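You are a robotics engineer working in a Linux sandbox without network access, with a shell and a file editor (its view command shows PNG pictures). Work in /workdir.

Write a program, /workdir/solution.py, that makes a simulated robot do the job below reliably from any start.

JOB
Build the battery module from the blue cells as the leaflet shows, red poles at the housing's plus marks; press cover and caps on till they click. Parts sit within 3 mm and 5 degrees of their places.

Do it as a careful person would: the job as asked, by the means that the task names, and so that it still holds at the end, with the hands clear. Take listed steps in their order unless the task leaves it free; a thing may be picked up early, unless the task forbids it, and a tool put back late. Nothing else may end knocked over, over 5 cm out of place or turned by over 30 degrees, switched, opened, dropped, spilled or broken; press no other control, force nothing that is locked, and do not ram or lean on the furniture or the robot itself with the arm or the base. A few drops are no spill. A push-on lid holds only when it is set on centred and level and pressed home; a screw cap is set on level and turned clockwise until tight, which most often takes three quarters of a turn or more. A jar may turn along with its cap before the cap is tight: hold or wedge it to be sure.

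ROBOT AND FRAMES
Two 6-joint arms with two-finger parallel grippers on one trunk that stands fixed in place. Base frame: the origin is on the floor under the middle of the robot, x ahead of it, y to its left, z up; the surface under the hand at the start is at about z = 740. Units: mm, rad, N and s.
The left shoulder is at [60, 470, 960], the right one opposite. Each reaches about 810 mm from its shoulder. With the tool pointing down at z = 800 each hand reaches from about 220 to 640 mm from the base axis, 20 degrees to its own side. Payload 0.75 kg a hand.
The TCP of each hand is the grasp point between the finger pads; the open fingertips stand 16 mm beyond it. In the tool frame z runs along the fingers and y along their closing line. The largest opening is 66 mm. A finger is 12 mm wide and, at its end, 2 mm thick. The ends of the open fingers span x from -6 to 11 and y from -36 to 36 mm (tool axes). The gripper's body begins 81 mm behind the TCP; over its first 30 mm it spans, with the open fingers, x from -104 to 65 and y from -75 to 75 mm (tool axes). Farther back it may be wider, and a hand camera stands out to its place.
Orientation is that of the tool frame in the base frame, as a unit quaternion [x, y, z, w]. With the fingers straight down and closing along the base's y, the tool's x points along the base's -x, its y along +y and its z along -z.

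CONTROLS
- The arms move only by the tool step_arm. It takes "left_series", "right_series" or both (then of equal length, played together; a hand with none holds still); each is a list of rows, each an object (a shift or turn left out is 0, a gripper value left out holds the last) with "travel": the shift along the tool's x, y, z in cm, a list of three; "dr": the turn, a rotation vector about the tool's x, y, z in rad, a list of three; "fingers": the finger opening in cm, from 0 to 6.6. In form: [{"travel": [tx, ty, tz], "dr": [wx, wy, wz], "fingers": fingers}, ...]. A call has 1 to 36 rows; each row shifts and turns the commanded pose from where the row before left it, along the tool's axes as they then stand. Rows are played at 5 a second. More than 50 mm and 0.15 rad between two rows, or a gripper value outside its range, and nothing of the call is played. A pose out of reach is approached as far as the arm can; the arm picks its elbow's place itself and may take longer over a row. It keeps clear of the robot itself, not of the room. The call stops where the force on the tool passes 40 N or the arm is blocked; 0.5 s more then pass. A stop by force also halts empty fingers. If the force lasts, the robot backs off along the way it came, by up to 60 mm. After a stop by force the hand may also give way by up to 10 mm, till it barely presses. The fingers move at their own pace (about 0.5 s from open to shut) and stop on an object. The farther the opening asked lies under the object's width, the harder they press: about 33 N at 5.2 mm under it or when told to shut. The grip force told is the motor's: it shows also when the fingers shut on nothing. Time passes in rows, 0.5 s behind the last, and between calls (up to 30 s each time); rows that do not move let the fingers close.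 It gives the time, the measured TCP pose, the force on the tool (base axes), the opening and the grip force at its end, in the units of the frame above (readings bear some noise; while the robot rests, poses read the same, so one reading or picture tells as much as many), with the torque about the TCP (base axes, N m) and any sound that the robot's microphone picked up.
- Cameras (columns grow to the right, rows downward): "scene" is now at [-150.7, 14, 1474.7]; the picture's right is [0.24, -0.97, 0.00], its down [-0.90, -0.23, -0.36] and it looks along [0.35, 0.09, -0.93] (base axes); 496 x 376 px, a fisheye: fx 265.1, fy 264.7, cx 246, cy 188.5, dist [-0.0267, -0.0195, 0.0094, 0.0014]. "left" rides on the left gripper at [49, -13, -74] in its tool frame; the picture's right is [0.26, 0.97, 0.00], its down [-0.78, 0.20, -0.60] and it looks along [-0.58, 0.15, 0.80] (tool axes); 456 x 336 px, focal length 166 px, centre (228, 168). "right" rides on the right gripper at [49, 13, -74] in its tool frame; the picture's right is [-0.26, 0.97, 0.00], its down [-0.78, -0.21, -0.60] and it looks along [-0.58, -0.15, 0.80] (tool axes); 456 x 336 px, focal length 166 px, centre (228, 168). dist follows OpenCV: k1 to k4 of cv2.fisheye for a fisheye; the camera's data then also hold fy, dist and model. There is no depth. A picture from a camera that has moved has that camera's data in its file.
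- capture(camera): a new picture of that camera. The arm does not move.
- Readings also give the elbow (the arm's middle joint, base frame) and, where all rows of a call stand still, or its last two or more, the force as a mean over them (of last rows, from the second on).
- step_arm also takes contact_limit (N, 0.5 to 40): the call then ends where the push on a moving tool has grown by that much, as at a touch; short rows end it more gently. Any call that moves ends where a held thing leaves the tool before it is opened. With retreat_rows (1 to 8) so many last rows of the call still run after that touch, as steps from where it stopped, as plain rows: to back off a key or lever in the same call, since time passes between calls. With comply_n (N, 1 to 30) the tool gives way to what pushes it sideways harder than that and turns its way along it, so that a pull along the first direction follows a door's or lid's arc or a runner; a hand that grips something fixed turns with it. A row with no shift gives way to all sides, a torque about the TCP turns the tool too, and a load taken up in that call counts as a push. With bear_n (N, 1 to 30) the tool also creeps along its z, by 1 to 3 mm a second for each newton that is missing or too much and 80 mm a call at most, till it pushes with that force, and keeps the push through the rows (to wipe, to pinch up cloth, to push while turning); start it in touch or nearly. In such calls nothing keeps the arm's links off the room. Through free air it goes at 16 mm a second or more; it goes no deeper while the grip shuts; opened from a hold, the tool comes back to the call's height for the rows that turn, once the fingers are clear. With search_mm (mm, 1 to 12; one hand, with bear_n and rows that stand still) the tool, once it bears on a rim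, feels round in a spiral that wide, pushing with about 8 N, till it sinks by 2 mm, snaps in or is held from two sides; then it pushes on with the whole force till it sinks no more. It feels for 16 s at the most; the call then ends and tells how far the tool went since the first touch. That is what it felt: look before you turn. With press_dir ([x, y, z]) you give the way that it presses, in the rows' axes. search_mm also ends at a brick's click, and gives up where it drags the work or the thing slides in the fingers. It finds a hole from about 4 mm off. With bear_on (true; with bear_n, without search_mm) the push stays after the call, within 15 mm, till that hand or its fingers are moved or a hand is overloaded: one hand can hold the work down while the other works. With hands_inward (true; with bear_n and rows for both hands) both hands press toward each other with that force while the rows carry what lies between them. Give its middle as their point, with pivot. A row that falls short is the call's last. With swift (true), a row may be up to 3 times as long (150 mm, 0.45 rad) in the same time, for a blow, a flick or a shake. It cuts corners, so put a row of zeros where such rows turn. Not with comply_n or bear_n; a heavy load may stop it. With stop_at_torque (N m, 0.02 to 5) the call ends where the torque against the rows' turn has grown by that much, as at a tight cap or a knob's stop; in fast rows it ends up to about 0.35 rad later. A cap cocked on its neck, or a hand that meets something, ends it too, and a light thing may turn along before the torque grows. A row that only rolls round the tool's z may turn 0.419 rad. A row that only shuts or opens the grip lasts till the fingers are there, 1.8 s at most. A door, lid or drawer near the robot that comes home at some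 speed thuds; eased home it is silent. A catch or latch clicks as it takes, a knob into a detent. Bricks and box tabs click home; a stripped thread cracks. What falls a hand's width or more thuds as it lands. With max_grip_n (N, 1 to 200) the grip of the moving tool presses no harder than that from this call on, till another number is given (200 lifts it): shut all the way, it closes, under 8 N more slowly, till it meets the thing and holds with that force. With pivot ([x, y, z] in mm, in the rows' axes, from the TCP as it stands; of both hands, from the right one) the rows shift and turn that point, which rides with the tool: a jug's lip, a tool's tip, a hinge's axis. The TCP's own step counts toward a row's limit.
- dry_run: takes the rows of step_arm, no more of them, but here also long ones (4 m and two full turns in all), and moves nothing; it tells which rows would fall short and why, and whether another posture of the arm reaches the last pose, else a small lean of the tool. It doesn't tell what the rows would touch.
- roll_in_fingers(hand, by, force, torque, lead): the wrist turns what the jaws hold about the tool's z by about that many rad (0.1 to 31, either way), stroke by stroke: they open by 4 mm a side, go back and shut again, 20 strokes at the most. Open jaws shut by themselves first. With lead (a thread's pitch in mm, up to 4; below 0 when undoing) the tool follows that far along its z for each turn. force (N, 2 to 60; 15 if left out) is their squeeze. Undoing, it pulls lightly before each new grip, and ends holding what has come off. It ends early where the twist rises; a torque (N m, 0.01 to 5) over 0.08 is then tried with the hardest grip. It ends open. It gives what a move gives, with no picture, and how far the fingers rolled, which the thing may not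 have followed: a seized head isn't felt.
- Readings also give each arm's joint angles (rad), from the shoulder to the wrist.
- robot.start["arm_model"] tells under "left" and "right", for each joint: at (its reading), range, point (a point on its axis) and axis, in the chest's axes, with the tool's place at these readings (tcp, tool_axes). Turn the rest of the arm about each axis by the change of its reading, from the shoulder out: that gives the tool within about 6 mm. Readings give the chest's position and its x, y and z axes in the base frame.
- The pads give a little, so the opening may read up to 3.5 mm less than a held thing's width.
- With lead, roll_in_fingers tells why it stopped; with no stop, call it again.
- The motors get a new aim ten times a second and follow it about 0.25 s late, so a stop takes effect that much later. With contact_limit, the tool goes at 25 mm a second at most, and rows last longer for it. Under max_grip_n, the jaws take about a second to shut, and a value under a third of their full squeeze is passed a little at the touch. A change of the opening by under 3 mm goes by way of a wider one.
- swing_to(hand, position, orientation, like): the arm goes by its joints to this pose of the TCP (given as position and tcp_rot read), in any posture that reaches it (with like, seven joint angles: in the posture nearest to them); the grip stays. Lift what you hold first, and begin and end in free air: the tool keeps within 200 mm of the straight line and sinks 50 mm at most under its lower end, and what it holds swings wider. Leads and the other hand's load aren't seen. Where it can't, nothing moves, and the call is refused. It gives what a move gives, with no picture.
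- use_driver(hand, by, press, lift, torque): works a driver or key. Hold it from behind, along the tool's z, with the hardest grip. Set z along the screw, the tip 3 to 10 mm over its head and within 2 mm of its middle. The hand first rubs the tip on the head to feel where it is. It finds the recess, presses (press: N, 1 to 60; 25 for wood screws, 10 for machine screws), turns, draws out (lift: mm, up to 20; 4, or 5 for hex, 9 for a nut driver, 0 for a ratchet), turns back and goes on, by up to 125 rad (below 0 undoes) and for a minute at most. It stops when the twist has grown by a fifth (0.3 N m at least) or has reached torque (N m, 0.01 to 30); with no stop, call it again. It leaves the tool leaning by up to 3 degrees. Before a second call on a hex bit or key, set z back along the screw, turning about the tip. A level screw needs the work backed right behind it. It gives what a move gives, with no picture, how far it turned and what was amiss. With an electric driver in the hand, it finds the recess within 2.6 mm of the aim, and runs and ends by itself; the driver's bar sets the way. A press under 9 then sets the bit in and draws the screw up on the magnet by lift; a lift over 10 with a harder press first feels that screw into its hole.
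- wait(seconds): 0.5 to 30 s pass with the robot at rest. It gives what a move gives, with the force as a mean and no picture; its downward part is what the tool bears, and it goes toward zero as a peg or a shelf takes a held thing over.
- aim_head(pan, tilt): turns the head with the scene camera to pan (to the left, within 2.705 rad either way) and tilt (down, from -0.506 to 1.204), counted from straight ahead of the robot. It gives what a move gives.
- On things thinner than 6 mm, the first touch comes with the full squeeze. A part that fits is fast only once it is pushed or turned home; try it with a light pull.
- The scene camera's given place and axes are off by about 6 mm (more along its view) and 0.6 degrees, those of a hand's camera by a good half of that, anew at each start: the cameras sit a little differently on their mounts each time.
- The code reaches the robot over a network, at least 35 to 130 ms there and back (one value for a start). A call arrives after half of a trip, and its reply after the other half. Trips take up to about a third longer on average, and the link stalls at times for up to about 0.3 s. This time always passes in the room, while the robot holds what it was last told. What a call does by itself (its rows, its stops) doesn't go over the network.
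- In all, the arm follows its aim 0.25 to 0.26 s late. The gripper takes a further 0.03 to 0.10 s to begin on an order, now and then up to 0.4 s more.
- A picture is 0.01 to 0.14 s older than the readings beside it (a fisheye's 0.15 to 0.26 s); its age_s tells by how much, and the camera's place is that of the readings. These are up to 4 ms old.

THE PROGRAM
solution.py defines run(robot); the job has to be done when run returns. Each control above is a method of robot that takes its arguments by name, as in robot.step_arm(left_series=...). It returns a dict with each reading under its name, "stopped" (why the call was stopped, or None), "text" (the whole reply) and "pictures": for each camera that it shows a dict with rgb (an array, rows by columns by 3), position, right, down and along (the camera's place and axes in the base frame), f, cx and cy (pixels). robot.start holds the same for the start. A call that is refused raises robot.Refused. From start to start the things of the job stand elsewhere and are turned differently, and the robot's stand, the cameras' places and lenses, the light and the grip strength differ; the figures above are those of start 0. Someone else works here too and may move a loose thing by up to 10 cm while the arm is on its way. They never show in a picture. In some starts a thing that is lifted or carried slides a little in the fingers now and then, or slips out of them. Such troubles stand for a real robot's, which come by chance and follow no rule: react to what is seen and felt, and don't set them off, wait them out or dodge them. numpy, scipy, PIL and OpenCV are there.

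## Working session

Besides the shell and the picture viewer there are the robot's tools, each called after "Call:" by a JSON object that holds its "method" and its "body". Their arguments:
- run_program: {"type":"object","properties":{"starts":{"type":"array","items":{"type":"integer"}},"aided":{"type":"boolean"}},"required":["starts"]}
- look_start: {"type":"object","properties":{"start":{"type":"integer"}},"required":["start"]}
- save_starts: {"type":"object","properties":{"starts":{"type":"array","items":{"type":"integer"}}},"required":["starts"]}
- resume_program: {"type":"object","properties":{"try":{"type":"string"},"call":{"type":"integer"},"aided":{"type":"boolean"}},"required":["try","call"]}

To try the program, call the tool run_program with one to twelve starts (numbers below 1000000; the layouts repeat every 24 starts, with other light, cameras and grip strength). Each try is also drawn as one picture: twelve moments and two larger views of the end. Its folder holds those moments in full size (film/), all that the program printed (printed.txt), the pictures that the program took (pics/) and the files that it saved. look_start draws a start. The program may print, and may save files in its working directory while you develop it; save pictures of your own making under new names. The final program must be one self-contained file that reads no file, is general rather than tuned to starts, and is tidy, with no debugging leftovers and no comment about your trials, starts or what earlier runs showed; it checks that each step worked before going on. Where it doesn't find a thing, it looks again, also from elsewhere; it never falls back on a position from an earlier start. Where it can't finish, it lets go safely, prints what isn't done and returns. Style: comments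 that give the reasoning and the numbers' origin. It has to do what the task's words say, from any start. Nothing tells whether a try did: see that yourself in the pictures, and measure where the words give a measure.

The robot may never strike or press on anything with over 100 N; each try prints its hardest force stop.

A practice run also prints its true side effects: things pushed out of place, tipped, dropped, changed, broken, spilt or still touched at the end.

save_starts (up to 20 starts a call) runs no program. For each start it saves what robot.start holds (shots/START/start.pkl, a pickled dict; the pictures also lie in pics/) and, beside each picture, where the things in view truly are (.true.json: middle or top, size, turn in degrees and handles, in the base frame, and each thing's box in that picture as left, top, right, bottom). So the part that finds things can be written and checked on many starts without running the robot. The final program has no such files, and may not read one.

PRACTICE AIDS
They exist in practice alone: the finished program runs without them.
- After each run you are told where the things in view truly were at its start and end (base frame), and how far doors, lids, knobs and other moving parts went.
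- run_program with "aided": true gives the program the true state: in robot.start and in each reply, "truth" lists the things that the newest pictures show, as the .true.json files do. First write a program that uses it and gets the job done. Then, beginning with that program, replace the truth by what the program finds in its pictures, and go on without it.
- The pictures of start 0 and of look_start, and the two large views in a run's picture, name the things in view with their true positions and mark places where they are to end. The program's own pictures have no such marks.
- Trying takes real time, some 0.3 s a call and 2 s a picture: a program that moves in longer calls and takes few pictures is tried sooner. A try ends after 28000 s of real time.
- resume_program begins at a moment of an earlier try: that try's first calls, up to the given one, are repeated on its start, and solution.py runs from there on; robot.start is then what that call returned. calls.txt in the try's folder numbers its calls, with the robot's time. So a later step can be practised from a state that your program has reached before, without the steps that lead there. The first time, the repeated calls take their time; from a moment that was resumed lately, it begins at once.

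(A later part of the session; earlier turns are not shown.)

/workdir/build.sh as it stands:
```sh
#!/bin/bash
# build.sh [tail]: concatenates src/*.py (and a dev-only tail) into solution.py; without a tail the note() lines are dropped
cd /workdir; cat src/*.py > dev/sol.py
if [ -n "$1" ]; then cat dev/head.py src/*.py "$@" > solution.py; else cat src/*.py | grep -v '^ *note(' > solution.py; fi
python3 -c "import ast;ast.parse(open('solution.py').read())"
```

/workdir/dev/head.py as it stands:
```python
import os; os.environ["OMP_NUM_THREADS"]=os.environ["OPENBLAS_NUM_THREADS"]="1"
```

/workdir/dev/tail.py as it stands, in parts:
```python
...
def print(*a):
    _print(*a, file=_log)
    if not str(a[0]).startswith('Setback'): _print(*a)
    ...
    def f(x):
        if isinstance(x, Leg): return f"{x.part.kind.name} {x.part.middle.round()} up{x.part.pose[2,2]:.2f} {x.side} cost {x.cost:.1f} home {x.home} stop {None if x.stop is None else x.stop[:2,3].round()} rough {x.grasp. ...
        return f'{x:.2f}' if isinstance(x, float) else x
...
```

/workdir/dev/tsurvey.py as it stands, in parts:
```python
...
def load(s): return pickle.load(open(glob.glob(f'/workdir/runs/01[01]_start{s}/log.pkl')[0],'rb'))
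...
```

Call:
{"method": "run_program", "body": {"starts": [312,313,314,315,316,317,318,319,320,321,322,323], "aided": false}}

```text
start 312: the program ran to its end; ended at 711 s after 310 calls; force stops 0; side effects: none; picture: runs/035_start312/film.png
truly, at the start (base frame, mm): blue cell middle [395.0, 269.0, 794.0], turned -140.0 degrees; blue cell middle [400.0, 365.0, 797.0], turned 28.0 degrees; blue cell middle [345.0, 490.0, 797.0], turned 90.0 degrees; blue cell middle [529.0, 227.0, 791.0], turned -114.0 degrees; blue cell middle [485.0, 405.0, 797.0], turned 90.0 degrees; blue cell middle [637.0, 462.0, 791.0], turned -175.0 degrees; busbar carrier middle [474.0, -289.0, 760.0], turned -9.0 degrees; copper strap middle [419.0, -342.0, 745.0], turned -74.0 degrees; copper strap middle [450.0, -103.0, 745.0], turned -71.0 degrees; copper strap middle [295.0, 60.0, 745.0], turned 172.0 degrees; copper strap middle [291.0, 20.0, 745.0], turned 158.0 degrees; copper strap middle [320.0, 233.0, 745.0], turned -69.0 degrees; silver strap middle [347.0, -30.0, 745.0], turned -95.0 degrees; silver strap middle [580.0, 55.0, 745.0], turned 95.0 degrees; busbar cover middle [274.0, -326.0, 748.0], turned 98.0 degrees; red pole cap middle [524.0, 114.0, 750.0], turned 73.0 degrees
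truly, at the end (base frame, mm): blue cell middle [436.0, 25.0, 801.0], turned 90.0 degrees; blue cell middle [436.0, 55.0, 801.0], turned -90.0 degrees; blue cell middle [436.0, 175.0, 801.0], turned -90.0 degrees; blue cell middle [436.0, 115.0, 801.0], turned -90.0 degrees; blue cell middle [436.0, 145.0, 801.0], turned 91.0 degrees; blue cell middle [436.0, 85.0, 801.0], turned 90.0 degrees; busbar carrier middle [436.0, 101.0, 849.0], turned -90.0 degrees; copper strap middle [452.0, 159.0, 850.0], turned 90.0 degrees; silver strap middle [420.0, 190.0, 850.0], turned 91.0 degrees; busbar cover middle [436.0, 101.0, 852.0], turned 91.0 degrees; red pole cap middle [420.0, 206.0, 857.0], turned 113.0 degrees; mica strip middle [290.0, 815.0, 751.0], turned -89.0 degrees; mica strip middle [375.0, 815.0, 751.0], turned -90.0 degrees
The module is built.

start 313: the program ran to its end; ended at 845 s after 349 calls; force stops 0; side effects: none; picture: runs/035_start313/film.png
truly, at the start (base frame, mm): blue cell middle [454.0, 276.0, 797.0], turned -160.0 degrees; blue cell middle [397.0, 396.0, 797.0], turned -86.0 degrees; blue cell middle [432.0, 531.0, 753.0], turned -78.0 degrees; blue cell middle [648.0, 301.0, 791.0], turned -141.0 degrees; blue cell middle [535.0, 355.0, 797.0], turned 90.0 degrees; blue cell middle [653.0, 405.0, 791.0], turned -125.0 degrees; busbar carrier middle [577.0, -250.0, 761.0], turned -90.0 degrees; copper strap middle [318.0, -85.0, 745.0], turned 5.0 degrees; copper strap middle [598.0, -68.0, 745.0], turned -116.0 degrees; copper strap middle [397.0, -357.0, 745.0], turned -14.0 degrees; copper strap middle [360.0, -120.0, 745.0], turned -5.0 degrees; silver strap middle [337.0, 156.0, 745.0], turned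 91.0 degrees; silver strap middle [607.0, 203.0, 745.0], turned 67.0 degrees; busbar cover middle [438.0, -245.0, 748.0], turned -170.0 degrees; red pole cap middle [301.0, 295.0, 750.0], turned 83.0 degrees; black pole cap middle [331.0, -13.0, 750.0], turned 115.0 degrees
truly, at the end (base frame, mm): blue cell middle [485.0, 65.0, 801.0], turned -90.0 degrees; blue cell middle [485.0, 5.0, 801.0], turned -90.0 degrees; blue cell middle [485.0, -26.0, 801.0], turned 90.0 degrees; blue cell middle [485.0, 35.0, 801.0], turned 90.0 degrees; blue cell middle [485.0, 125.0, 801.0], turned -90.0 degrees; blue cell middle [485.0, 95.0, 801.0], turned 90.0 degrees; busbar carrier middle [485.0, 50.0, 849.0], turned -90.0 degrees; silver strap middle [469.0, 140.0, 850.0], turned 89.0 degrees; busbar cover middle [485.0, 50.0, 852.0], turned 90.0 degrees; red pole cap middle [469.0, 155.0, 857.0], turned -42.0 degrees; mica strip middle [340.0, 765.0, 751.0], turned -89.0 degrees; mica strip middle [425.0, 765.0, 751.0], turned -90.0 degrees
Setback: the copper strap is not where it was
The module is built.

start 314: the program ran to its end; ended at 1047 s after 418 calls; force stops 0; side effects: none; picture: runs/035_start314/film.png
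truly, at the start (base frame, mm): blue cell middle [395.0, 170.0, 797.0], turned -90.0 degrees; blue cell middle [395.0, 255.0, 797.0], turned -90.0 degrees; blue cell middle [410.0, 433.0, 753.0], turned 72.0 degrees; blue cell middle [637.0, 221.0, 791.0], turned 44.0 degrees; blue cell middle [535.0, 255.0, 797.0], turned 90.0 degrees; blue cell middle [642.0, 327.0, 753.0], turned 16.0 degrees; busbar carrier middle [346.0, -142.0, 751.0], turned -92.0 degrees; copper strap middle [345.0, -441.0, 745.0], turned 105.0 degrees; copper strap middle [555.0, -190.0, 745.0], turned 67.0 degrees; copper strap middle [387.0, -165.0, 745.0], turned -170.0 degrees; copper strap middle [339.0, -12.0, 745.0], turned 49.0 degrees; silver strap middle [480.0, -206.0, 745.0], turned -159.0 degrees; silver strap middle [391.0, -103.0, 745.0], turned -67.0 degrees; busbar cover middle [490.0, -377.0, 748.0], turned -79.0 degrees; red pole cap middle [276.0, -231.0, 750.0], turned -84.0 degrees; black pole cap middle [596.0, -208.0, 750.0], turned -33.0 degrees
truly, at the end (base frame, mm): blue cell middle [486.0, 26.0, 801.0], turned -90.0 degrees; blue cell middle [486.0, -35.0, 801.0], turned -90.0 degrees; blue cell middle [486.0, -64.0, 801.0], turned 90.0 degrees; blue cell middle [486.0, -94.0, 801.0], turned -90.0 degrees; blue cell middle [485.0, -4.0, 801.0], turned 90.0 degrees; blue cell middle [485.0, -124.0, 801.0], turned 90.0 degrees; busbar carrier middle [485.0, -49.0, 849.0], turned -91.0 degrees; copper strap middle [502.0, -109.0, 850.0], turned 90.0 degrees; silver strap middle [470.0, 41.0, 850.0], turned 89.0 degrees; busbar cover middle [485.0, -49.0, 852.0], turned -91.0 degrees; mica strip middle [340.0, 665.0, 751.0], turned -89.0 degrees; mica strip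 middle [425.0, 665.0, 751.0], turned -90.0 degrees; end block middle [340.0, 840.0, 756.0], turned -90.0 degrees; mica strip middle [510.0, 665.0, 751.0], turned -89.0 degrees
Setback: stopped in row 11 (left hand): the held thing left the tool; the commanded pose is now the measured one
Setback: stopped in row 7 (left hand): the held thing left the tool; the commanded pose is now the measured one
Setback: stopped in row 8 (left hand): the held thing left the tool; the commanded pose is now the measured one
Setback: the cell is not where it was
The module is built.

start 315: the program ran to its end; ended at 862 s after 366 calls; force stops 0; side effects: none; picture: runs/035_start315/film.png
truly, at the start (base frame, mm): blue cell middle [352.0, 292.0, 791.0], turned 132.0 degrees; blue cell middle [395.0, 455.0, 797.0], turned -90.0 degrees; blue cell middle [322.0, 602.0, 791.0], turned -141.0 degrees; blue cell middle [602.0, 337.0, 791.0], turned -34.0 degrees; blue cell middle [476.0, 423.0, 797.0], turned -63.0 degrees; blue cell middle [653.0, 535.0, 791.0], turned 112.0 degrees; busbar carrier middle [581.0, -122.0, 761.0], turned 83.0 degrees; copper strap middle [616.0, 152.0, 745.0], turned 92.0 degrees; copper strap middle [328.0, 36.0, 745.0], turned 33.0 degrees; copper strap middle [465.0, -300.0, 745.0], turned 136.0 degrees; copper strap middle [339.0, -144.0, 745.0], turned -62.0 degrees; copper strap middle [544.0, -116.0, 745.0], turned -81.0 degrees; silver strap middle [358.0, -79.0, 745.0], turned -50.0 degrees; busbar cover middle [464.0, -118.0, 748.0], turned -83.0 degrees; black pole cap middle [607.0, 250.0, 750.0], turned 33.0 degrees; module housing middle [485.0, 150.0, 793.0], turned -90.0 degrees
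truly, at the end (base frame, mm): blue cell middle [485.0, 165.0, 801.0], turned -89.0 degrees; blue cell middle [485.0, 195.0, 801.0], turned 91.0 degrees; blue cell middle [485.0, 105.0, 801.0], turned -90.0 degrees; blue cell middle [485.0, 135.0, 801.0], turned 90.0 degrees; blue cell middle [484.0, 226.0, 801.0], turned -90.0 degrees; blue cell middle [485.0, 75.0, 801.0], turned 90.0 degrees; busbar carrier middle [484.0, 151.0, 849.0], turned -90.0 degrees; silver strap middle [469.0, 60.0, 850.0], turned -92.0 degrees; busbar cover middle [484.0, 151.0, 852.0], turned -90.0 degrees; black pole cap middle [468.0, 46.0, 857.0], turned 43.0 degrees
The module is built.

start 316: the program ran to its end; ended at 777 s after 329 calls; force stops 0; side effects: none; picture: runs/035_start316/film.png
truly, at the start (base frame, mm): blue cell middle [345.0, 220.0, 797.0], turned -90.0 degrees; blue cell middle [360.0, 270.0, 797.0], turned -99.0 degrees; blue cell middle [407.0, 456.0, 791.0], turned 139.0 degrees; blue cell middle [485.0, 220.0, 797.0], turned -90.0 degrees; blue cell middle [586.0, 285.0, 791.0], turned 51.0 degrees; blue cell middle [581.0, 416.0, 791.0], turned -33.0 degrees; busbar carrier middle [411.0, -397.0, 756.0], turned 178.0 degrees; copper strap middle [252.0, -353.0, 745.0], turned 70.0 degrees; copper strap middle [303.0, -153.0, 745.0], turned 42.0 degrees; copper strap middle [308.0, -248.0, 745.0], turned 111.0 degrees; copper strap middle [332.0, -79.0, 745.0], turned -141.0 degrees; copper strap middle [264.0, -54.0, 745.0], turned -78.0 degrees; silver strap middle [318.0, 123.0, 745.0], turned 149.0 degrees; silver strap middle [324.0, 17.0, 745.0], turned -16.0 degrees; busbar cover middle [395.0, -254.0, 748.0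], turned 88.0 degrees; red pole cap middle [557.0, -112.0, 750.0], turned 30.0 degrees
truly, at the end (base frame, mm): blue cell middle [435.0, -15.0, 801.0], turned 90.0 degrees; blue cell middle [435.0, 45.0, 801.0], turned 90.0 degrees; blue cell middle [435.0, 75.0, 801.0], turned -90.0 degrees; blue cell middle [434.0, -45.0, 801.0], turned -90.0 degrees; blue cell middle [435.0, 15.0, 801.0], turned -90.0 degrees; blue cell middle [435.0, -75.0, 801.0], turned 90.0 degrees; busbar carrier middle [434.0, -1.0, 849.0], turned -90.0 degrees; copper strap middle [451.0, -61.0, 850.0], turned -89.0 degrees; copper strap middle [419.0, -30.0, 850.0], turned -91.0 degrees; silver strap middle [419.0, -91.0, 850.0], turned 88.0 degrees; busbar cover middle [434.0, -1.0, 852.0], turned 90.0 degrees; red pole cap middle [419.0, 104.0, 857.0], turned 46.0 degrees; mica strip middle [290.0, 715.0, 751.0], turned -89.0 degrees; mica strip middle [375.0, 715.0, 751.0], turned -90.0 degrees; mica strip middle [460.0, 715.0, 751.0], turned -89.0 degrees
Setback: the cover is not where it was
The module is built.

start 317: the program ran to its end; ended at 913 s after 335 calls; force stops 0; side effects: none; picture: runs/035_start317/film.png
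truly, at the start (base frame, mm): blue cell middle [341.0, 2.0, 791.0], turned 98.0 degrees; blue cell middle [395.0, 255.0, 797.0], turned -90.0 degrees; blue cell middle [483.0, 214.0, 797.0], turned -59.0 degrees; blue cell middle [648.0, 164.0, 791.0], turned 112.0 degrees; blue cell middle [573.0, 292.0, 797.0], turned -153.0 degrees; blue cell middle [555.0, 426.0, 753.0], turned -136.0 degrees; busbar carrier middle [577.0, -350.0, 761.0], turned -90.0 degrees; copper strap middle [499.0, -506.0, 745.0], turned 156.0 degrees; copper strap middle [457.0, -285.0, 745.0], turned -97.0 degrees; copper strap middle [379.0, -208.0, 745.0], turned 70.0 degrees; copper strap middle [311.0, -75.0, 745.0], turned 119.0 degrees; copper strap middle [368.0, -462.0, 745.0], turned 52.0 degrees; silver strap middle [397.0, -34.0, 745.0], turned 82.0 degrees; silver strap middle [381.0, -119.0, 745.0], turned 64.0 degrees; busbar cover middle [313.0, -286.0, 748.0], turned -91.0 degrees; red pole cap middle [609.0, -52.0, 750.0], turned -88.0 degrees
truly, at the end (base frame, mm): blue cell middle [485.0, -95.0, 801.0], turned -90.0 degrees; blue cell middle [485.0, -36.0, 801.0], turned -90.0 degrees; blue cell middle [485.0, 24.0, 801.0], turned -90.0 degrees; blue cell middle [485.0, -65.0, 801.0], turned 90.0 degrees; blue cell middle [486.0, -6.0, 801.0], turned 90.0 degrees; blue cell middle [555.0, 426.0, 753.0], turned -136.0 degrees; busbar carrier middle [577.0, -350.0, 761.0], turned -90.0 degrees; copper strap middle [457.0, -285.0, 745.0], turned -97.0 degrees; copper strap middle [368.0, -462.0, 745.0], turned 52.0 degrees; silver strap middle [498.0, -356.0, 745.0], turned 70.0 degrees; busbar cover middle [313.0, -286.0, 748.0], turned -91.0 degrees; mica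 strip middle [340.0, 665.0, 751.0], turned -89.0 degrees; mica strip middle [425.0, 665.0, 751.0], turned -90.0 degrees; end block middle [340.0, 840.0, 756.0], turned -90.0 degrees; mica strip middle [510.0, 665.0, 751.0], turned -89.0 degrees
Setback: the cell lies otherwise than was thought
Setback: the cell lies otherwise than was thought
Setback: the cell lies otherwise than was thought
Setback: the cell lies otherwise than was thought
Setback: the cell may not be there at all
Setback: the cell lies otherwise than was thought
Setback: the cell is not where it was
Setback: the cell lies otherwise than was thought
Setback: the cell lies otherwise than was thought
Setback: the cell lies otherwise than was thought
Setback: the cell lies otherwise than was thought
Setback: the cell may not be there at all
Setback: the cell lies otherwise than was thought
Setback: the cell lies otherwise than was thought
Setback: the cell lies otherwise than was thought
Setback: the cell lies otherwise than was thought
Setback: the cell may not be there at all
Setback: the cell lies otherwise than was thought
Setback: the cell lies otherwise than was thought
Setback: the cell lies otherwise than was thought
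Not done: cell, carrier, copper strap, copper strap, copper strap, copper strap, copper strap, silver strap, silver strap, cover, red cap, black cap

start 318: the program ran to its end; ended at 982 s after 397 calls; force stops 0; side effects: none; picture: runs/035_start318/film.png
truly, at the start (base frame, mm): blue cell middle [331.0, 211.0, 791.0], turned 58.0 degrees; blue cell middle [283.0, 392.0, 753.0], turned 20.0 degrees; blue cell middle [536.0, 527.0, 791.0], turned -100.0 degrees; blue cell middle [502.0, 214.0, 797.0], turned -143.0 degrees; blue cell middle [459.0, 289.0, 797.0], turned -92.0 degrees; blue cell middle [613.0, 419.0, 791.0], turned -80.0 degrees; busbar carrier middle [595.0, -54.0, 756.0], turned 95.0 degrees; copper strap middle [409.0, -269.0, 745.0], turned -155.0 degrees; copper strap middle [414.0, -195.0, 745.0], turned -105.0 degrees; copper strap middle [371.0, 19.0, 745.0], turned 53.0 degrees; copper strap middle [340.0, -226.0, 745.0], turned -49.0 degrees; silver strap middle [310.0, 72.0, 745.0], turned -102.0 degrees; silver strap middle [376.0, -92.0, 745.0], turned -15.0 degrees; busbar cover middle [502.0, -211.0, 748.0], turned 92.0 degrees; black pole cap middle [382.0, -37.0, 750.0], turned -92.0 degrees; module housing middle [485.0, 50.0, 793.0], turned -90.0 degrees
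truly, at the end (base frame, mm): blue cell middle [485.0, 125.0, 801.0], turned -90.0 degrees; blue cell middle [485.0, -25.0, 801.0], turned 90.0 degrees; blue cell middle [485.0, 64.0, 801.0], turned -90.0 degrees; blue cell middle [484.0, 35.0, 801.0], turned 90.0 degrees; blue cell middle [485.0, 95.0, 801.0], turned 90.0 degrees; blue cell middle [484.0, 4.0, 801.0], turned -90.0 degrees; busbar carrier middle [485.0, 50.0, 849.0], turned -90.0 degrees; copper strap middle [501.0, 110.0, 850.0], turned -90.0 degrees; silver strap middle [469.0, 140.0, 850.0], turned -89.0 degrees; busbar cover middle [485.0, 50.0, 852.0], turned 90.0 degrees; red pole cap middle [468.0, 155.0, 857.0], turned -9.0 degrees; black pole cap middle [469.0, -55.0, 857.0], turned 31.0 degrees; mica strip middle [340.0, 765.0, 751.0], turned -89.0 degrees; mica strip middle [425.0, 765.0, 751.0], turned -90.0 degrees
Setback: the fingers shut to 8.2 mm, not on the carrier
Setback: the carrier lies otherwise than was thought
The module is built.

start 319: the program ran to its end; ended at 894 s after 373 calls; force stops 0; side effects: none; picture: runs/035_start319/film.png
truly, at the start (base frame, mm): blue cell middle [245.0, 228.0, 753.0], turned -85.0 degrees; blue cell middle [395.0, 267.0, 797.0], turned -45.0 degrees; blue cell middle [375.0, 470.0, 791.0], turned 74.0 degrees; blue cell middle [592.0, 161.0, 753.0], turned 170.0 degrees; blue cell middle [639.0, 227.0, 791.0], turned -3.0 degrees; blue cell middle [589.0, 341.0, 791.0], turned 98.0 degrees; busbar carrier middle [554.0, -83.0, 749.0], turned 89.0 degrees; copper strap middle [298.0, -265.0, 745.0], turned -73.0 degrees; copper strap middle [602.0, -336.0, 745.0], turned 129.0 degrees; copper strap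 middle [292.0, -382.0, 745.0], turned 39.0 degrees; copper strap middle [479.0, -255.0, 745.0], turned 78.0 degrees; copper strap middle [282.0, -154.0, 745.0], turned 180.0 degrees; silver strap middle [525.0, 91.0, 745.0], turned -86.0 degrees; silver strap middle [447.0, -380.0, 745.0], turned -162.0 degrees; busbar cover middle [404.0, -247.0, 748.0], turned -76.0 degrees; red pole cap middle [341.0, 153.0, 750.0], turned 178.0 degrees
truly, at the end (base frame, mm): blue cell middle [435.0, -75.0, 801.0], turned 90.0 degrees; blue cell middle [436.0, 45.0, 801.0], turned 90.0 degrees; blue cell middle [436.0, 75.0, 801.0], turned -90.0 degrees; blue cell middle [436.0, -15.0, 801.0], turned 91.0 degrees; blue cell middle [436.0, 15.0, 801.0], turned -90.0 degrees; blue cell middle [436.0, -45.0, 801.0], turned -90.0 degrees; busbar carrier middle [436.0, 0.0, 849.0], turned -90.0 degrees; silver strap middle [420.0, 91.0, 850.0], turned 90.0 degrees; busbar cover middle [436.0, 0.0, 852.0], turned -91.0 degrees; red pole cap middle [421.0, 105.0, 857.0], turned 161.0 degrees; black pole cap middle [420.0, -105.0, 857.0], turned 140.0 degrees; mica strip middle [290.0, 715.0, 751.0], turned -89.0 degrees; mica strip middle [375.0, 715.0, 751.0], turned -90.0 degrees; mica strip middle [460.0, 715.0, 751.0], turned -89.0 degrees
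The module is built.

start 320: the program ran to its end; ended at 878 s after 366 calls; force stops 0; side effects: none; picture: runs/035_start320/film.png
truly, at the start (base frame, mm): blue cell middle [325.0, 216.0, 791.0], turned 25.0 degrees; blue cell middle [445.0, 396.0, 797.0], turned 66.0 degrees; blue cell middle [396.0, 532.0, 791.0], turned 118.0 degrees; blue cell middle [608.0, 154.0, 791.0], turned -89.0 degrees; blue cell middle [559.0, 391.0, 797.0], turned 72.0 degrees; blue cell middle [614.0, 459.0, 791.0], turned 21.0 degrees; busbar carrier middle [331.0, -33.0, 749.0], turned 89.0 degrees; copper strap middle [383.0, -207.0, 745.0], turned 1.0 degrees; copper strap middle [388.0, -23.0, 745.0], turned 59.0 degrees; copper strap middle [561.0, -231.0, 745.0], turned 167.0 degrees; copper strap middle [372.0, -279.0, 745.0], turned -62.0 degrees; copper strap middle [499.0, -346.0, 745.0], turned -137.0 degrees; silver strap middle [317.0, -196.0, 745.0], turned -166.0 degrees; silver strap middle [414.0, -386.0, 745.0], turned -43.0 degrees; busbar cover middle [467.0, -197.0, 748.0], turned -85.0 degrees; red pole cap middle [329.0, 112.0, 750.0], turned -124.0 degrees
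truly, at the end (base frame, mm): blue cell middle [485.0, 35.0, 801.0], turned 90.0 degrees; blue cell middle [485.0, 5.0, 801.0], turned -90.0 degrees; blue cell middle [484.0, 65.0, 801.0], turned -90.0 degrees; blue cell middle [484.0, -25.0, 801.0], turned 90.0 degrees; blue cell middle [485.0, 95.0, 801.0], turned 90.0 degrees; blue cell middle [485.0, 125.0, 801.0], turned -90.0 degrees; busbar carrier middle [484.0, 49.0, 849.0], turned -90.0 degrees; silver strap middle [469.0, -40.0, 850.0], turned 89.0 degrees; busbar cover middle [484.0, 49.0, 852.0], turned -90.0 degrees; black pole cap middle [468.0, -56.0, 857.0], turned -80.0 degrees; mica strip middle [340.0, 765.0, 751.0], turned -89.0 degrees; mica strip middle [425.0, 765.0, 751.0], turned -90.0 degrees
Setback: something is in the way of the left hand
Setback: the carrier lies otherwise than was thought
The module is built.

start 321: the program ran to its end; ended at 921 s after 378 calls; force stops 0; side effects: none; picture: runs/035_start321/film.png
truly, at the start (base frame, mm): blue cell middle [467.0, 276.0, 797.0], turned -175.0 degrees; blue cell middle [395.0, 255.0, 797.0], turned -90.0 degrees; blue cell middle [394.0, 438.0, 753.0], turned 94.0 degrees; blue cell middle [589.0, 60.0, 791.0], turned 47.0 degrees; blue cell middle [701.0, 251.0, 791.0], turned -167.0 degrees; blue cell middle [632.0, 342.0, 791.0], turned -79.0 degrees; busbar carrier middle [593.0, -257.0, 761.0], turned -84.0 degrees; copper strap middle [397.0, -122.0, 745.0], turned -119.0 degrees; copper strap middle [551.0, -201.0, 745.0], turned 59.0 degrees; copper strap middle [333.0, 23.0, 745.0], turned 77.0 degrees; copper strap middle [325.0, -220.0, 745.0], turned 151.0 degrees; silver strap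 middle [307.0, -124.0, 745.0], turned 141.0 degrees; silver strap middle [336.0, -56.0, 745.0], turned 28.0 degrees; busbar cover middle [391.0, -387.0, 748.0], turned 85.0 degrees; red pole cap middle [299.0, 203.0, 750.0], turned 62.0 degrees; black pole cap middle [626.0, 195.0, 750.0], turned 79.0 degrees
truly, at the end (base frame, mm): blue cell middle [486.0, 25.0, 801.0], turned -90.0 degrees; blue cell middle [485.0, -95.0, 801.0], turned -90.0 degrees; blue cell middle [486.0, -66.0, 801.0], turned 90.0 degrees; blue cell middle [486.0, -125.0, 801.0], turned 90.0 degrees; blue cell middle [486.0, -6.0, 801.0], turned 90.0 degrees; blue cell middle [486.0, -36.0, 801.0], turned -90.0 degrees; busbar carrier middle [486.0, -50.0, 849.0], turned -90.0 degrees; silver strap middle [470.0, 40.0, 850.0], turned 90.0 degrees; silver strap middle [470.0, -139.0, 850.0], turned 90.0 degrees; busbar cover middle [486.0, -50.0, 852.0], turned -90.0 degrees; red pole cap middle [470.0, 55.0, 857.0], turned 135.0 degrees; black pole cap middle [470.0, -155.0, 857.0], turned 33.0 degrees; mica strip middle [340.0, 665.0, 751.0], turned -89.0 degrees; mica strip middle [425.0, 665.0, 751.0], turned -90.0 degrees; end block middle [340.0, 840.0, 756.0], turned -90.0 degrees
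The module is built.

start 322: the program ran to its end; ended at 1157 s after 421 calls; force stops 0; side effects: none; picture: runs/035_start322/film.png
truly, at the start (base frame, mm): blue cell middle [428.0, 253.0, 797.0], turned -84.0 degrees; blue cell middle [515.0, 298.0, 797.0], turned 110.0 degrees; blue cell middle [453.0, 501.0, 791.0], turned 156.0 degrees; blue cell middle [687.0, 192.0, 753.0], turned -171.0 degrees; blue cell middle [684.0, 297.0, 791.0], turned 176.0 degrees; blue cell middle [598.0, 479.0, 753.0], turned -79.0 degrees; busbar carrier middle [398.0, -275.0, 749.0], turned -162.0 degrees; copper strap middle [434.0, -450.0, 745.0], turned -41.0 degrees; copper strap middle [403.0, -74.0, 745.0], turned -88.0 degrees; copper strap middle [451.0, -96.0, 745.0], turned -73.0 degrees; copper strap middle [588.0, -248.0, 745.0], turned 22.0 degrees; copper strap middle [373.0, -408.0, 745.0], turned 88.0 degrees; silver strap middle [551.0, -187.0, 745.0], turned 85.0 degrees; busbar cover middle [663.0, -98.0, 748.0], turned 85.0 degrees; red pole cap middle [411.0, 24.0, 750.0], turned -144.0 degrees; black pole cap middle [452.0, 145.0, 750.0], turned -22.0 degrees
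truly, at the end (base frame, mm): blue cell middle [536.0, -45.0, 801.0], turned -90.0 degrees; blue cell middle [535.0, 44.0, 801.0], turned 90.0 degrees; blue cell middle [536.0, 74.0, 801.0], turned -90.0 degrees; blue cell middle [536.0, -75.0, 801.0], turned 90.0 degrees; blue cell middle [536.0, -15.0, 801.0], turned 90.0 degrees; blue cell middle [536.0, 14.0, 801.0], turned -90.0 degrees; busbar carrier middle [537.0, 0.0, 849.0], turned -90.0 degrees; copper strap middle [552.0, 60.0, 850.0], turned -90.0 degrees; copper strap middle [520.0, 30.0, 850.0], turned -88.0 degrees; copper strap middle [520.0, -31.0, 850.0], turned -90.0 degrees; copper strap middle [551.0, 0.0, 850.0], turned 90.0 degrees; silver strap middle [520.0, 90.0, 850.0], turned -90.0 degrees; mica strip middle [390.0, 715.0, 751.0], turned -89.0 degrees; mica strip middle [475.0, 715.0, 751.0], turned -90.0 degrees
Setback: the cover is not where it was
Setback: the cover can't be reached
Setback: the cover can't be reached
Setback: the cover can't be reached
Setback: the cover can't be reached
Setback: the cover can't be reached
Setback: the cover can't be reached
Setback: the cover can't be reached
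Not done: cover, red cap, black cap

start 323: the program ran to its end; ended at 1104 s after 447 calls; force stops 0; side effects: none; picture: runs/035_start323/film.png
truly, at the start (base frame, mm): blue cell middle [321.0, 14.0, 791.0], turned 36.0 degrees; blue cell middle [470.0, 235.0, 797.0], turned -106.0 degrees; blue cell middle [395.0, 340.0, 797.0], turned 90.0 degrees; blue cell middle [678.0, 159.0, 791.0], turned 74.0 degrees; blue cell middle [638.0, 239.0, 791.0], turned 110.0 degrees; blue cell middle [631.0, 314.0, 791.0], turned 111.0 degrees; busbar carrier middle [577.0, -350.0, 761.0], turned -90.0 degrees; copper strap middle [572.0, 14.0, 745.0], turned -92.0 degrees; copper strap middle [395.0, -182.0, 745.0], turned 93.0 degrees; copper strap middle [322.0, -334.0, 745.0], turned 95.0 degrees; copper strap middle [457.0, -495.0, 745.0], turned 42.0 degrees; silver strap middle [489.0, -254.0, 745.0], turned 24.0 degrees; silver strap middle [341.0, -163.0, 745.0], turned 55.0 degrees; busbar cover middle [403.0, -305.0, 748.0], turned -89.0 degrees; red pole cap middle [300.0, 163.0, 750.0], turned -76.0 degrees; black pole cap middle [353.0, 102.0, 750.0], turned -113.0 degrees
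truly, at the end (base frame, mm): blue cell middle [486.0, 25.0, 801.0], turned -90.0 degrees; blue cell middle [486.0, -35.0, 801.0], turned -90.0 degrees; blue cell middle [486.0, -95.0, 801.0], turned -90.0 degrees; blue cell middle [486.0, -124.0, 801.0], turned 90.0 degrees; blue cell middle [486.0, -65.0, 801.0], turned 90.0 degrees; blue cell middle [486.0, -4.0, 801.0], turned 90.0 degrees; busbar carrier middle [486.0, -49.0, 849.0], turned -90.0 degrees; copper strap middle [502.0, 10.0, 850.0], turned 88.0 degrees; silver strap middle [471.0, 40.0, 850.0], turned 92.0 degrees; busbar cover middle [486.0, -49.0, 852.0], turned -90.0 degrees; red pole cap middle [469.0, 56.0, 857.0], turned 87.0 degrees; mica strip middle [340.0, 665.0, 751.0], turned -89.0 degrees; mica strip middle [425.0, 665.0, 751.0], turned -90.0 degrees; end block middle [340.0, 840.0, 756.0], turned -90.0 degrees; mica strip middle [510.0, 665.0, 751.0], turned -89.0 degrees
Setback: stopped in row 7 (left hand): the held thing left the tool; the commanded pose is now the measured one
Setback: stopped in row 7 (left hand): the held thing left the tool; the commanded pose is now the measured one
Setback: the cell doesn't sit in the hand as it should
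Setback: stopped in row 9 (right hand): the held thing left the tool; the commanded pose is now the measured one
The module is built.
```

```bash
cd /workdir; python3 - <<'EOF'
import cv2,glob,numpy as np,json,os
fs=sorted(glob.glob('/workdir/runs/035_start317/pics/*.png'),key=lambda f:int(os.path.basename(f).split('_')[0]))
sel=[f for f in fs if json.load(open(f[:-3]+'json'))['position'][2]<960 and json.load(open(f[:-3]+'json'))['position'][1]>330]
print([(os.path.basename(f)[:-4],np.round(json.load(open(f[:-3]+'json'))['position']).astype(int).tolist()) for f in sel])
ims=[cv2.imread(f) for f in sel[-16:-8]]
cv2.imwrite('/tmp/m1.png',cv2.resize(np.vstack([np.hstack(ims[:4]),np.hstack(ims[4:])]),None,fx=.85,fy=.85,interpolation=cv2.INTER_AREA))
EOF
./build.sh dev/tail.py
```

```text
[('203_left', [585, 435, 895]), ('205_left', [485, 356, 837]), ('207_left', [576, 436, 897]), ('210_left', [473, 362, 835]), ('256_left', [557, 430, 898]), ('259_left', [624, 512, 856]), ('269_left', [578, 422, 893]), ('271_left', [486, 355, 836]), ('273_left', [574, 430, 898]), ('277_left', [541, 448, 894]), ('322_left', [561, 425, 895]), ('324_left', [481, 350, 826]), ('326_left', [574, 431, 899]), ('329_left', [524, 433, 894]), ('374_left', [572, 420, 895]), ('377_left', [544, 446, 894]), ('380_left', [560, 427, 900])]
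```

View /tmp/m1.png

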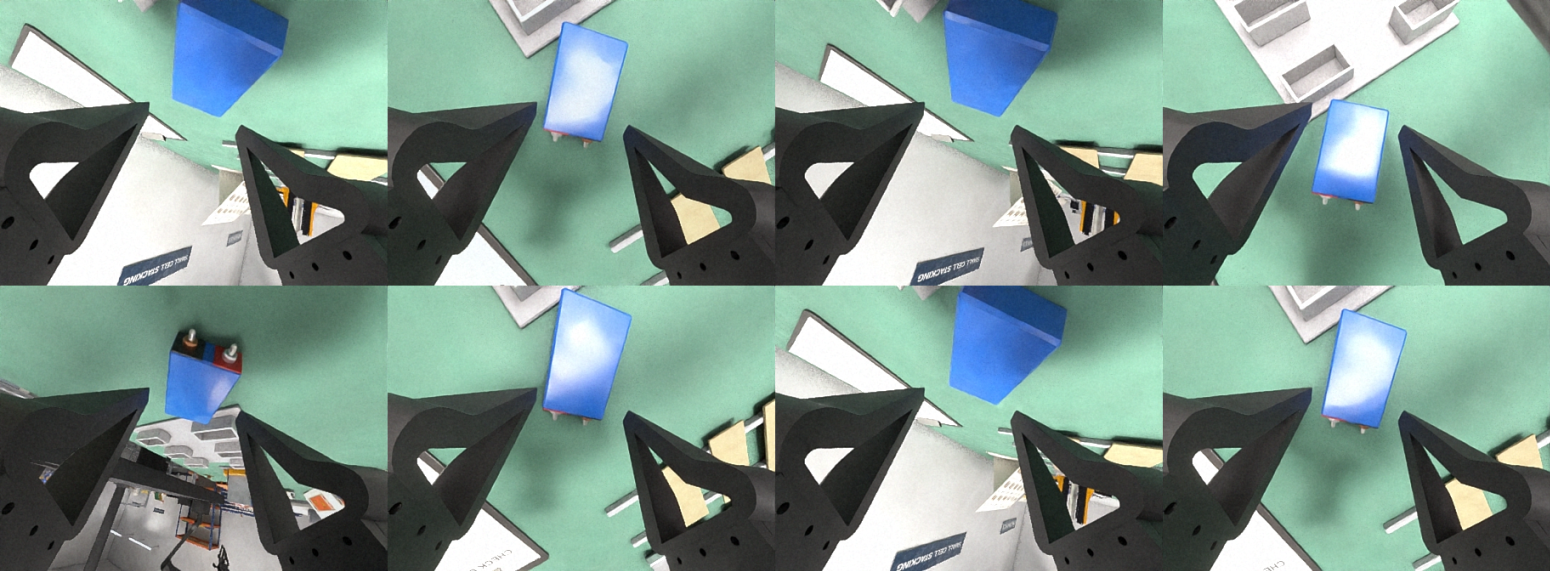

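Call:
{"method": "run_program", "body": {"starts": [317,322], "aided": true}}

```text
start 317: the program ran to its end; ended at 1024 s after 426 calls; force stops 0; side effects: none; picture: runs/036_start317/film.png
truly, at the start (base frame, mm): blue cell middle [341.0, 2.0, 791.0], turned 98.0 degrees; blue cell middle [395.0, 255.0, 797.0], turned -90.0 degrees; blue cell middle [483.0, 214.0, 797.0], turned -59.0 degrees; blue cell middle [648.0, 164.0, 791.0], turned 112.0 degrees; blue cell middle [573.0, 292.0, 797.0], turned -153.0 degrees; blue cell middle [555.0, 426.0, 753.0], turned -136.0 degrees; busbar carrier middle [577.0, -350.0, 761.0], turned -90.0 degrees; copper strap middle [499.0, -506.0, 745.0], turned 156.0 degrees; copper strap middle [457.0, -285.0, 745.0], turned -97.0 degrees; copper strap middle [379.0, -208.0, 745.0], turned 70.0 degrees; copper strap middle [311.0, -75.0, 745.0], turned 119.0 degrees; copper strap middle [368.0, -462.0, 745.0], turned 52.0 degrees; silver strap middle [397.0, -34.0, 745.0], turned 82.0 degrees; silver strap middle [381.0, -119.0, 745.0], turned 64.0 degrees; busbar cover middle [313.0, -286.0, 748.0], turned -91.0 degrees; red pole cap middle [609.0, -52.0, 750.0], turned -88.0 degrees
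truly, at the end (base frame, mm): blue cell middle [486.0, -95.0, 801.0], turned -90.0 degrees; blue cell middle [486.0, -36.0, 801.0], turned -90.0 degrees; blue cell middle [486.0, 24.0, 801.0], turned -90.0 degrees; blue cell middle [486.0, -65.0, 801.0], turned 89.0 degrees; blue cell middle [486.0, -5.0, 801.0], turned 90.0 degrees; blue cell middle [486.0, -125.0, 801.0], turned 90.0 degrees; busbar carrier middle [485.0, -51.0, 849.0], turned -90.0 degrees; copper strap middle [502.0, 9.0, 850.0], turned 91.0 degrees; copper strap middle [502.0, -110.0, 850.0], turned 89.0 degrees; copper strap middle [470.0, -81.0, 850.0], turned -90.0 degrees; copper strap middle [471.0, -21.0, 850.0], turned 91.0 degrees; copper strap middle [502.0, -51.0, 850.0], turned -90.0 degrees; silver strap middle [470.0, 39.0, 850.0], turned 89.0 degrees; silver strap middle [470.0, -140.0, 850.0], turned 87.0 degrees; busbar cover middle [485.0, -51.0, 852.0], turned 90.0 degrees; mica strip middle [340.0, 665.0, 751.0], turned -89.0 degrees
The module is built.

start 322: the program ran to its end; ended at 1006 s after 431 calls; force stops 0; side effects: none; picture: runs/036_start322/film.png
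truly, at the start (base frame, mm): blue cell middle [428.0, 253.0, 797.0], turned -84.0 degrees; blue cell middle [515.0, 298.0, 797.0], turned 110.0 degrees; blue cell middle [453.0, 501.0, 791.0], turned 156.0 degrees; blue cell middle [687.0, 192.0, 753.0], turned -171.0 degrees; blue cell middle [684.0, 297.0, 791.0], turned 176.0 degrees; blue cell middle [598.0, 479.0, 753.0], turned -79.0 degrees; busbar carrier middle [398.0, -275.0, 749.0], turned -162.0 degrees; copper strap middle [434.0, -450.0, 745.0], turned -41.0 degrees; copper strap middle [403.0, -74.0, 745.0], turned -88.0 degrees; copper strap middle [451.0, -96.0, 745.0], turned -73.0 degrees; copper strap middle [588.0, -248.0, 745.0], turned 22.0 degrees; copper strap middle [373.0, -408.0, 745.0], turned 88.0 degrees; silver strap middle [551.0, -187.0, 745.0], turned 85.0 degrees; busbar cover middle [663.0, -98.0, 748.0], turned 85.0 degrees; red pole cap middle [411.0, 24.0, 750.0], turned -144.0 degrees; black pole cap middle [452.0, 145.0, 750.0], turned -22.0 degrees
truly, at the end (base frame, mm): blue cell middle [535.0, -44.0, 801.0], turned -90.0 degrees; blue cell middle [535.0, 46.0, 801.0], turned 90.0 degrees; blue cell middle [535.0, 76.0, 801.0], turned -90.0 degrees; blue cell middle [535.0, -74.0, 801.0], turned 90.0 degrees; blue cell middle [535.0, -14.0, 801.0], turned 90.0 degrees; blue cell middle [535.0, 16.0, 801.0], turned -90.0 degrees; busbar carrier middle [535.0, 1.0, 849.0], turned -91.0 degrees; copper strap middle [552.0, 61.0, 850.0], turned -91.0 degrees; silver strap middle [520.0, 92.0, 850.0], turned 87.0 degrees; busbar cover middle [535.0, 1.0, 852.0], turned 89.0 degrees; red pole cap middle [521.0, 107.0, 857.0], turned 123.0 degrees; mica strip middle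 [390.0, 715.0, 751.0], turned -89.0 degrees; mica strip middle [475.0, 715.0, 751.0], turned -90.0 degrees
The module is built.
```

```bash
cd /workdir && cat dev/pics.py; grep -n "def measure" -B1 -A75 src/d_world.py; grep -E "LEG cell|look#.* cell" runs/036_start317/trace.txt | tail -16 | cut -c1-170 | head -8
```

```text
import json,glob,re,ast
from snap import *
def postures(run):
    out={'left':[],'right':[]};side=gap=None
    for l in open(f'/workdir/runs/{run}/trace.txt'):
        m=re.match(r'\s+(?:call|CALL)#\d+ t\d+ (\w) .*?gap([\d.]+)',l)
        if m: side,gap={'l':'left','r':'right'}[m[1]],float(m[2])
        m=re.search(r' at (\[.*?\]) aim',l)
        if m: out[side].append((np.array(ast.literal_eval(m[1])),gap))
    return out
def pictures(run,first=0,count=19):
    P=postures(run);pal={c:Palette() for c in('scene','left','right')};out=[]
    cams={s:shift(SHOULDER[s])@chain(np.array([q for q,_ in P[s]]))[-1]@MOUNTS[s] for s in SIDES}
    fs=[f for f in sorted(glob.glob(f'/workdir/runs/{run}/pics/*.png'),key=lambda f:int(f.split('/')[-1].split('_')[0])) if '/000_' not in f]
    for f in fs[first:first+count]:
        d=json.load(open(f[:-3]+'json'));d['rgb']=np.ascontiguousarray(cv2.imread(f)[...,::-1]);c=f[:-4].split('_')[-1];r=None
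        if c in SIDES:
            e=np.linalg.norm(cams[c][:,:3,3]-d['position'],axis=1)+200*np.linalg.norm(cams[c][:,:3,2]-d['along'],axis=1)+200*np.linalg.norm(cams[c][:,:3,0]-d['right'],axis=1)
            q,gap=P[c][e.argmin()];s=-1 if c=='left' else 1
            r={c+'_joint angles':np.insert(q*np.array([s,1,1,s,1,s]),2,0),c+'_finger_gap':gap}
        out.append(Picture(c,d,pal[c],r))
    return out
481-
482:    def measure(self, part, picture):
483-        """Fits a part, and all else in view, to a close picture. Returns whether the part is there.
484-
485-        Edges pull a part in only from about 3 mm away, so poses that its paints suggest are tried as well. The best fit
486-        is judged mostly by the edges, since silver on the white carrier hardly shows by its paint.
487-        """
488-        for thing in self.things:
489-            if thing.kind in PARTS:     # any part may have been nudged a little
490-                self.doubt(thing, spread((0.1, 0.1, 0.02), (0.03, 0.03, 0.1)), afresh=False)
491-        self.doubt(part, spread(1, 1.5), afresh=False)
492-        start, believed = self.saved(), part.pose
493-        best = 0, start
494-
495-        def fit(prior):
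496-            self.covariance = prior.copy()
497-            agreement = self.observe(picture).get(part, 0)
498-            return agreement + 0.5 * np.clip(self.presence(part, [picture]), 0, 1) - doubtfulness()
499-
500-        def doubtfulness():
501-            """A held part slides a little between the jaws, but never through them; a loose one is on the mat."""
502-            if not part.hand:
503-                return 2 * (self.inset(part.middle) < 0)
504-            slide = apply(part.pose @ inv(believed), TIP[None])[0] - TIP
505-            return 2 * (abs(slide[1]) > 4) + 0.01 * np.linalg.norm(slide)
506-
507-        for steps in (None, spread(4, 7), spread(9, 20)):
508-            self.restore(start)
509-            self.place_camera(picture)
510-            # A small loose part has so few edges that other things could pass for it, unless its paints speak for it.
511-            unsettled = best[0] < 0.75 and (part.hand or part.kind not in SMALL)
512-            if steps is None or self.reacquire(part, picture, steps) or unsettled:
513-                prior = self.covariance
514-                score = fit(prior)
515-                if steps is None and score < 0.5:       # the first fit may only have brought the right edges in reach
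516-                    score = fit(prior)
517-                enough = 0.3 if part.hand and steps is None else 0.5    # the jaws' gap already vouches for a held part
518-                if score > max(best[0], enough):
519-                    best = score + 0.05, self.saved()
520-            if steps is not None and best[0] > 0.9:
521-                break
522-        self.restore(best[1])
523-        self.place_camera(picture)
524-        if best[1] is not start and not part.hand:
525-            for _ in range(2):
526-                if part.kind.lookalikes and self.tell_apart(part, [picture]):
527-                    self.observe(picture)
528-            if part.kind in CAPS:
529-                self.tell_ends(part, picture)
530-            self.settle(part)
531-        return best[1] is not start
532-
533-    def find_station(self, picture):
534-        """Finds mat and housing in a scene picture, then the fixtures that stand round the housing."""
535-        self.find_mat([picture])
536-        backdrop = self.backdrop(picture)
537-        housing = self.find(HOUSING, [backdrop])
538-        if not housing:
539-            raise Setback("the housing is not in view")
540-        if housing.pose[0, 1] < 0:      # its marks are too small to tell from here; they face the worker's side
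541-            housing.pose = housing.pose @ turn(Z, np.pi)
542-        for _ in range(3):
543-            housing.pose = climb(HOUSING.shape, [self.backdrop(picture, housing)], housing.pose[None].repeat(12, 0),
544-                                 spread((8, 8, 0), (0, 0, 5)), self.rng)[0]
545-        self.observe(picture)
546-        for kind, x, y, yaw in NEIGHBOURS:
547-            self.add(kind, housing.pose @ shift((x, y, -6)) @ turn(Z, yaw * DEG))
548-        doubt = spread((45, 45, 0), (0, 0, 10))
549-        seeds = housing.pose @ shift((20, 290, -6)) @ twist(doubt * self.rng.normal(size=(400, 6)))
550-        self.add(LEAFLET, climb(LEAFLET.shape, [self.backdrop(picture)], seeds, doubt / 2, self.rng)[0])
551-        self.observe(picture)
552-
553-    def find_parts(self, pictures, kinds, **how):
554-        """Looks in the pictures for all parts of these kinds that are still missing."""
555-        for picture in pictures:
556-            self.place_camera(picture)
557-        backdrops = [self.backdrop(picture) for picture in pictures]
 LEG cell [554. 432. 754.] up-0.01 left cost 10.7 home False stop [369. -13.] rough True w57 lean 41
    look#49 cell held=False ok=True pres 0.74 agree 0.68/0.63/0.65/0.53 d [-3.2  0.7  2.9] [  2.   -0.1 175.4] true [-476.   70.    7.] yaw -46 tilt 90 err [-1.5  0.8  3.
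 LEG cell [556. 434. 756.] up-0.03 left cost 9.5 home False stop [389. -21.] rough False w56 lean 27
    look#50 cell held=False ok=False pres 0.16 agree 0.31/0.33/0.10/0.05 d [0. 0. 0.] [0. 0. 0.] true [-476.   70.    7.] yaw -46 tilt 90 err [-1.5  0.8  3.3]
 LEG cell [555. 433. 755.] up-0.00 left cost 10.4 home False stop [356.  99.] rough False w56 lean 25
    look#51 cell held=False ok=True pres 1.72 agree 0.72 d [ 2.1 -1.3 -0.2] [-1.4 -1.9 -3.9] true [-476.   70.    7.] yaw -46 tilt 90 err [-0.2 -0.4  1.9]
    look#52 cell held=True ok=True pres 1.69 agree 0.79/0.76 d [-0.6  0.1  0. ] [-0.1  1.2 -0. ] true [-476.   71.   53.] yaw -89 tilt 90 err [-0.6 -1.   0.9]
    look#53 cell held=True ok=True pres 1.45 agree 0.83 d [ 0.1 -0.1 -0.2] [-0.   0.1 -0.3] true [-145. -134.   92.] yaw -43 tilt 1 err [-0.6  0.3 -0.7]
```

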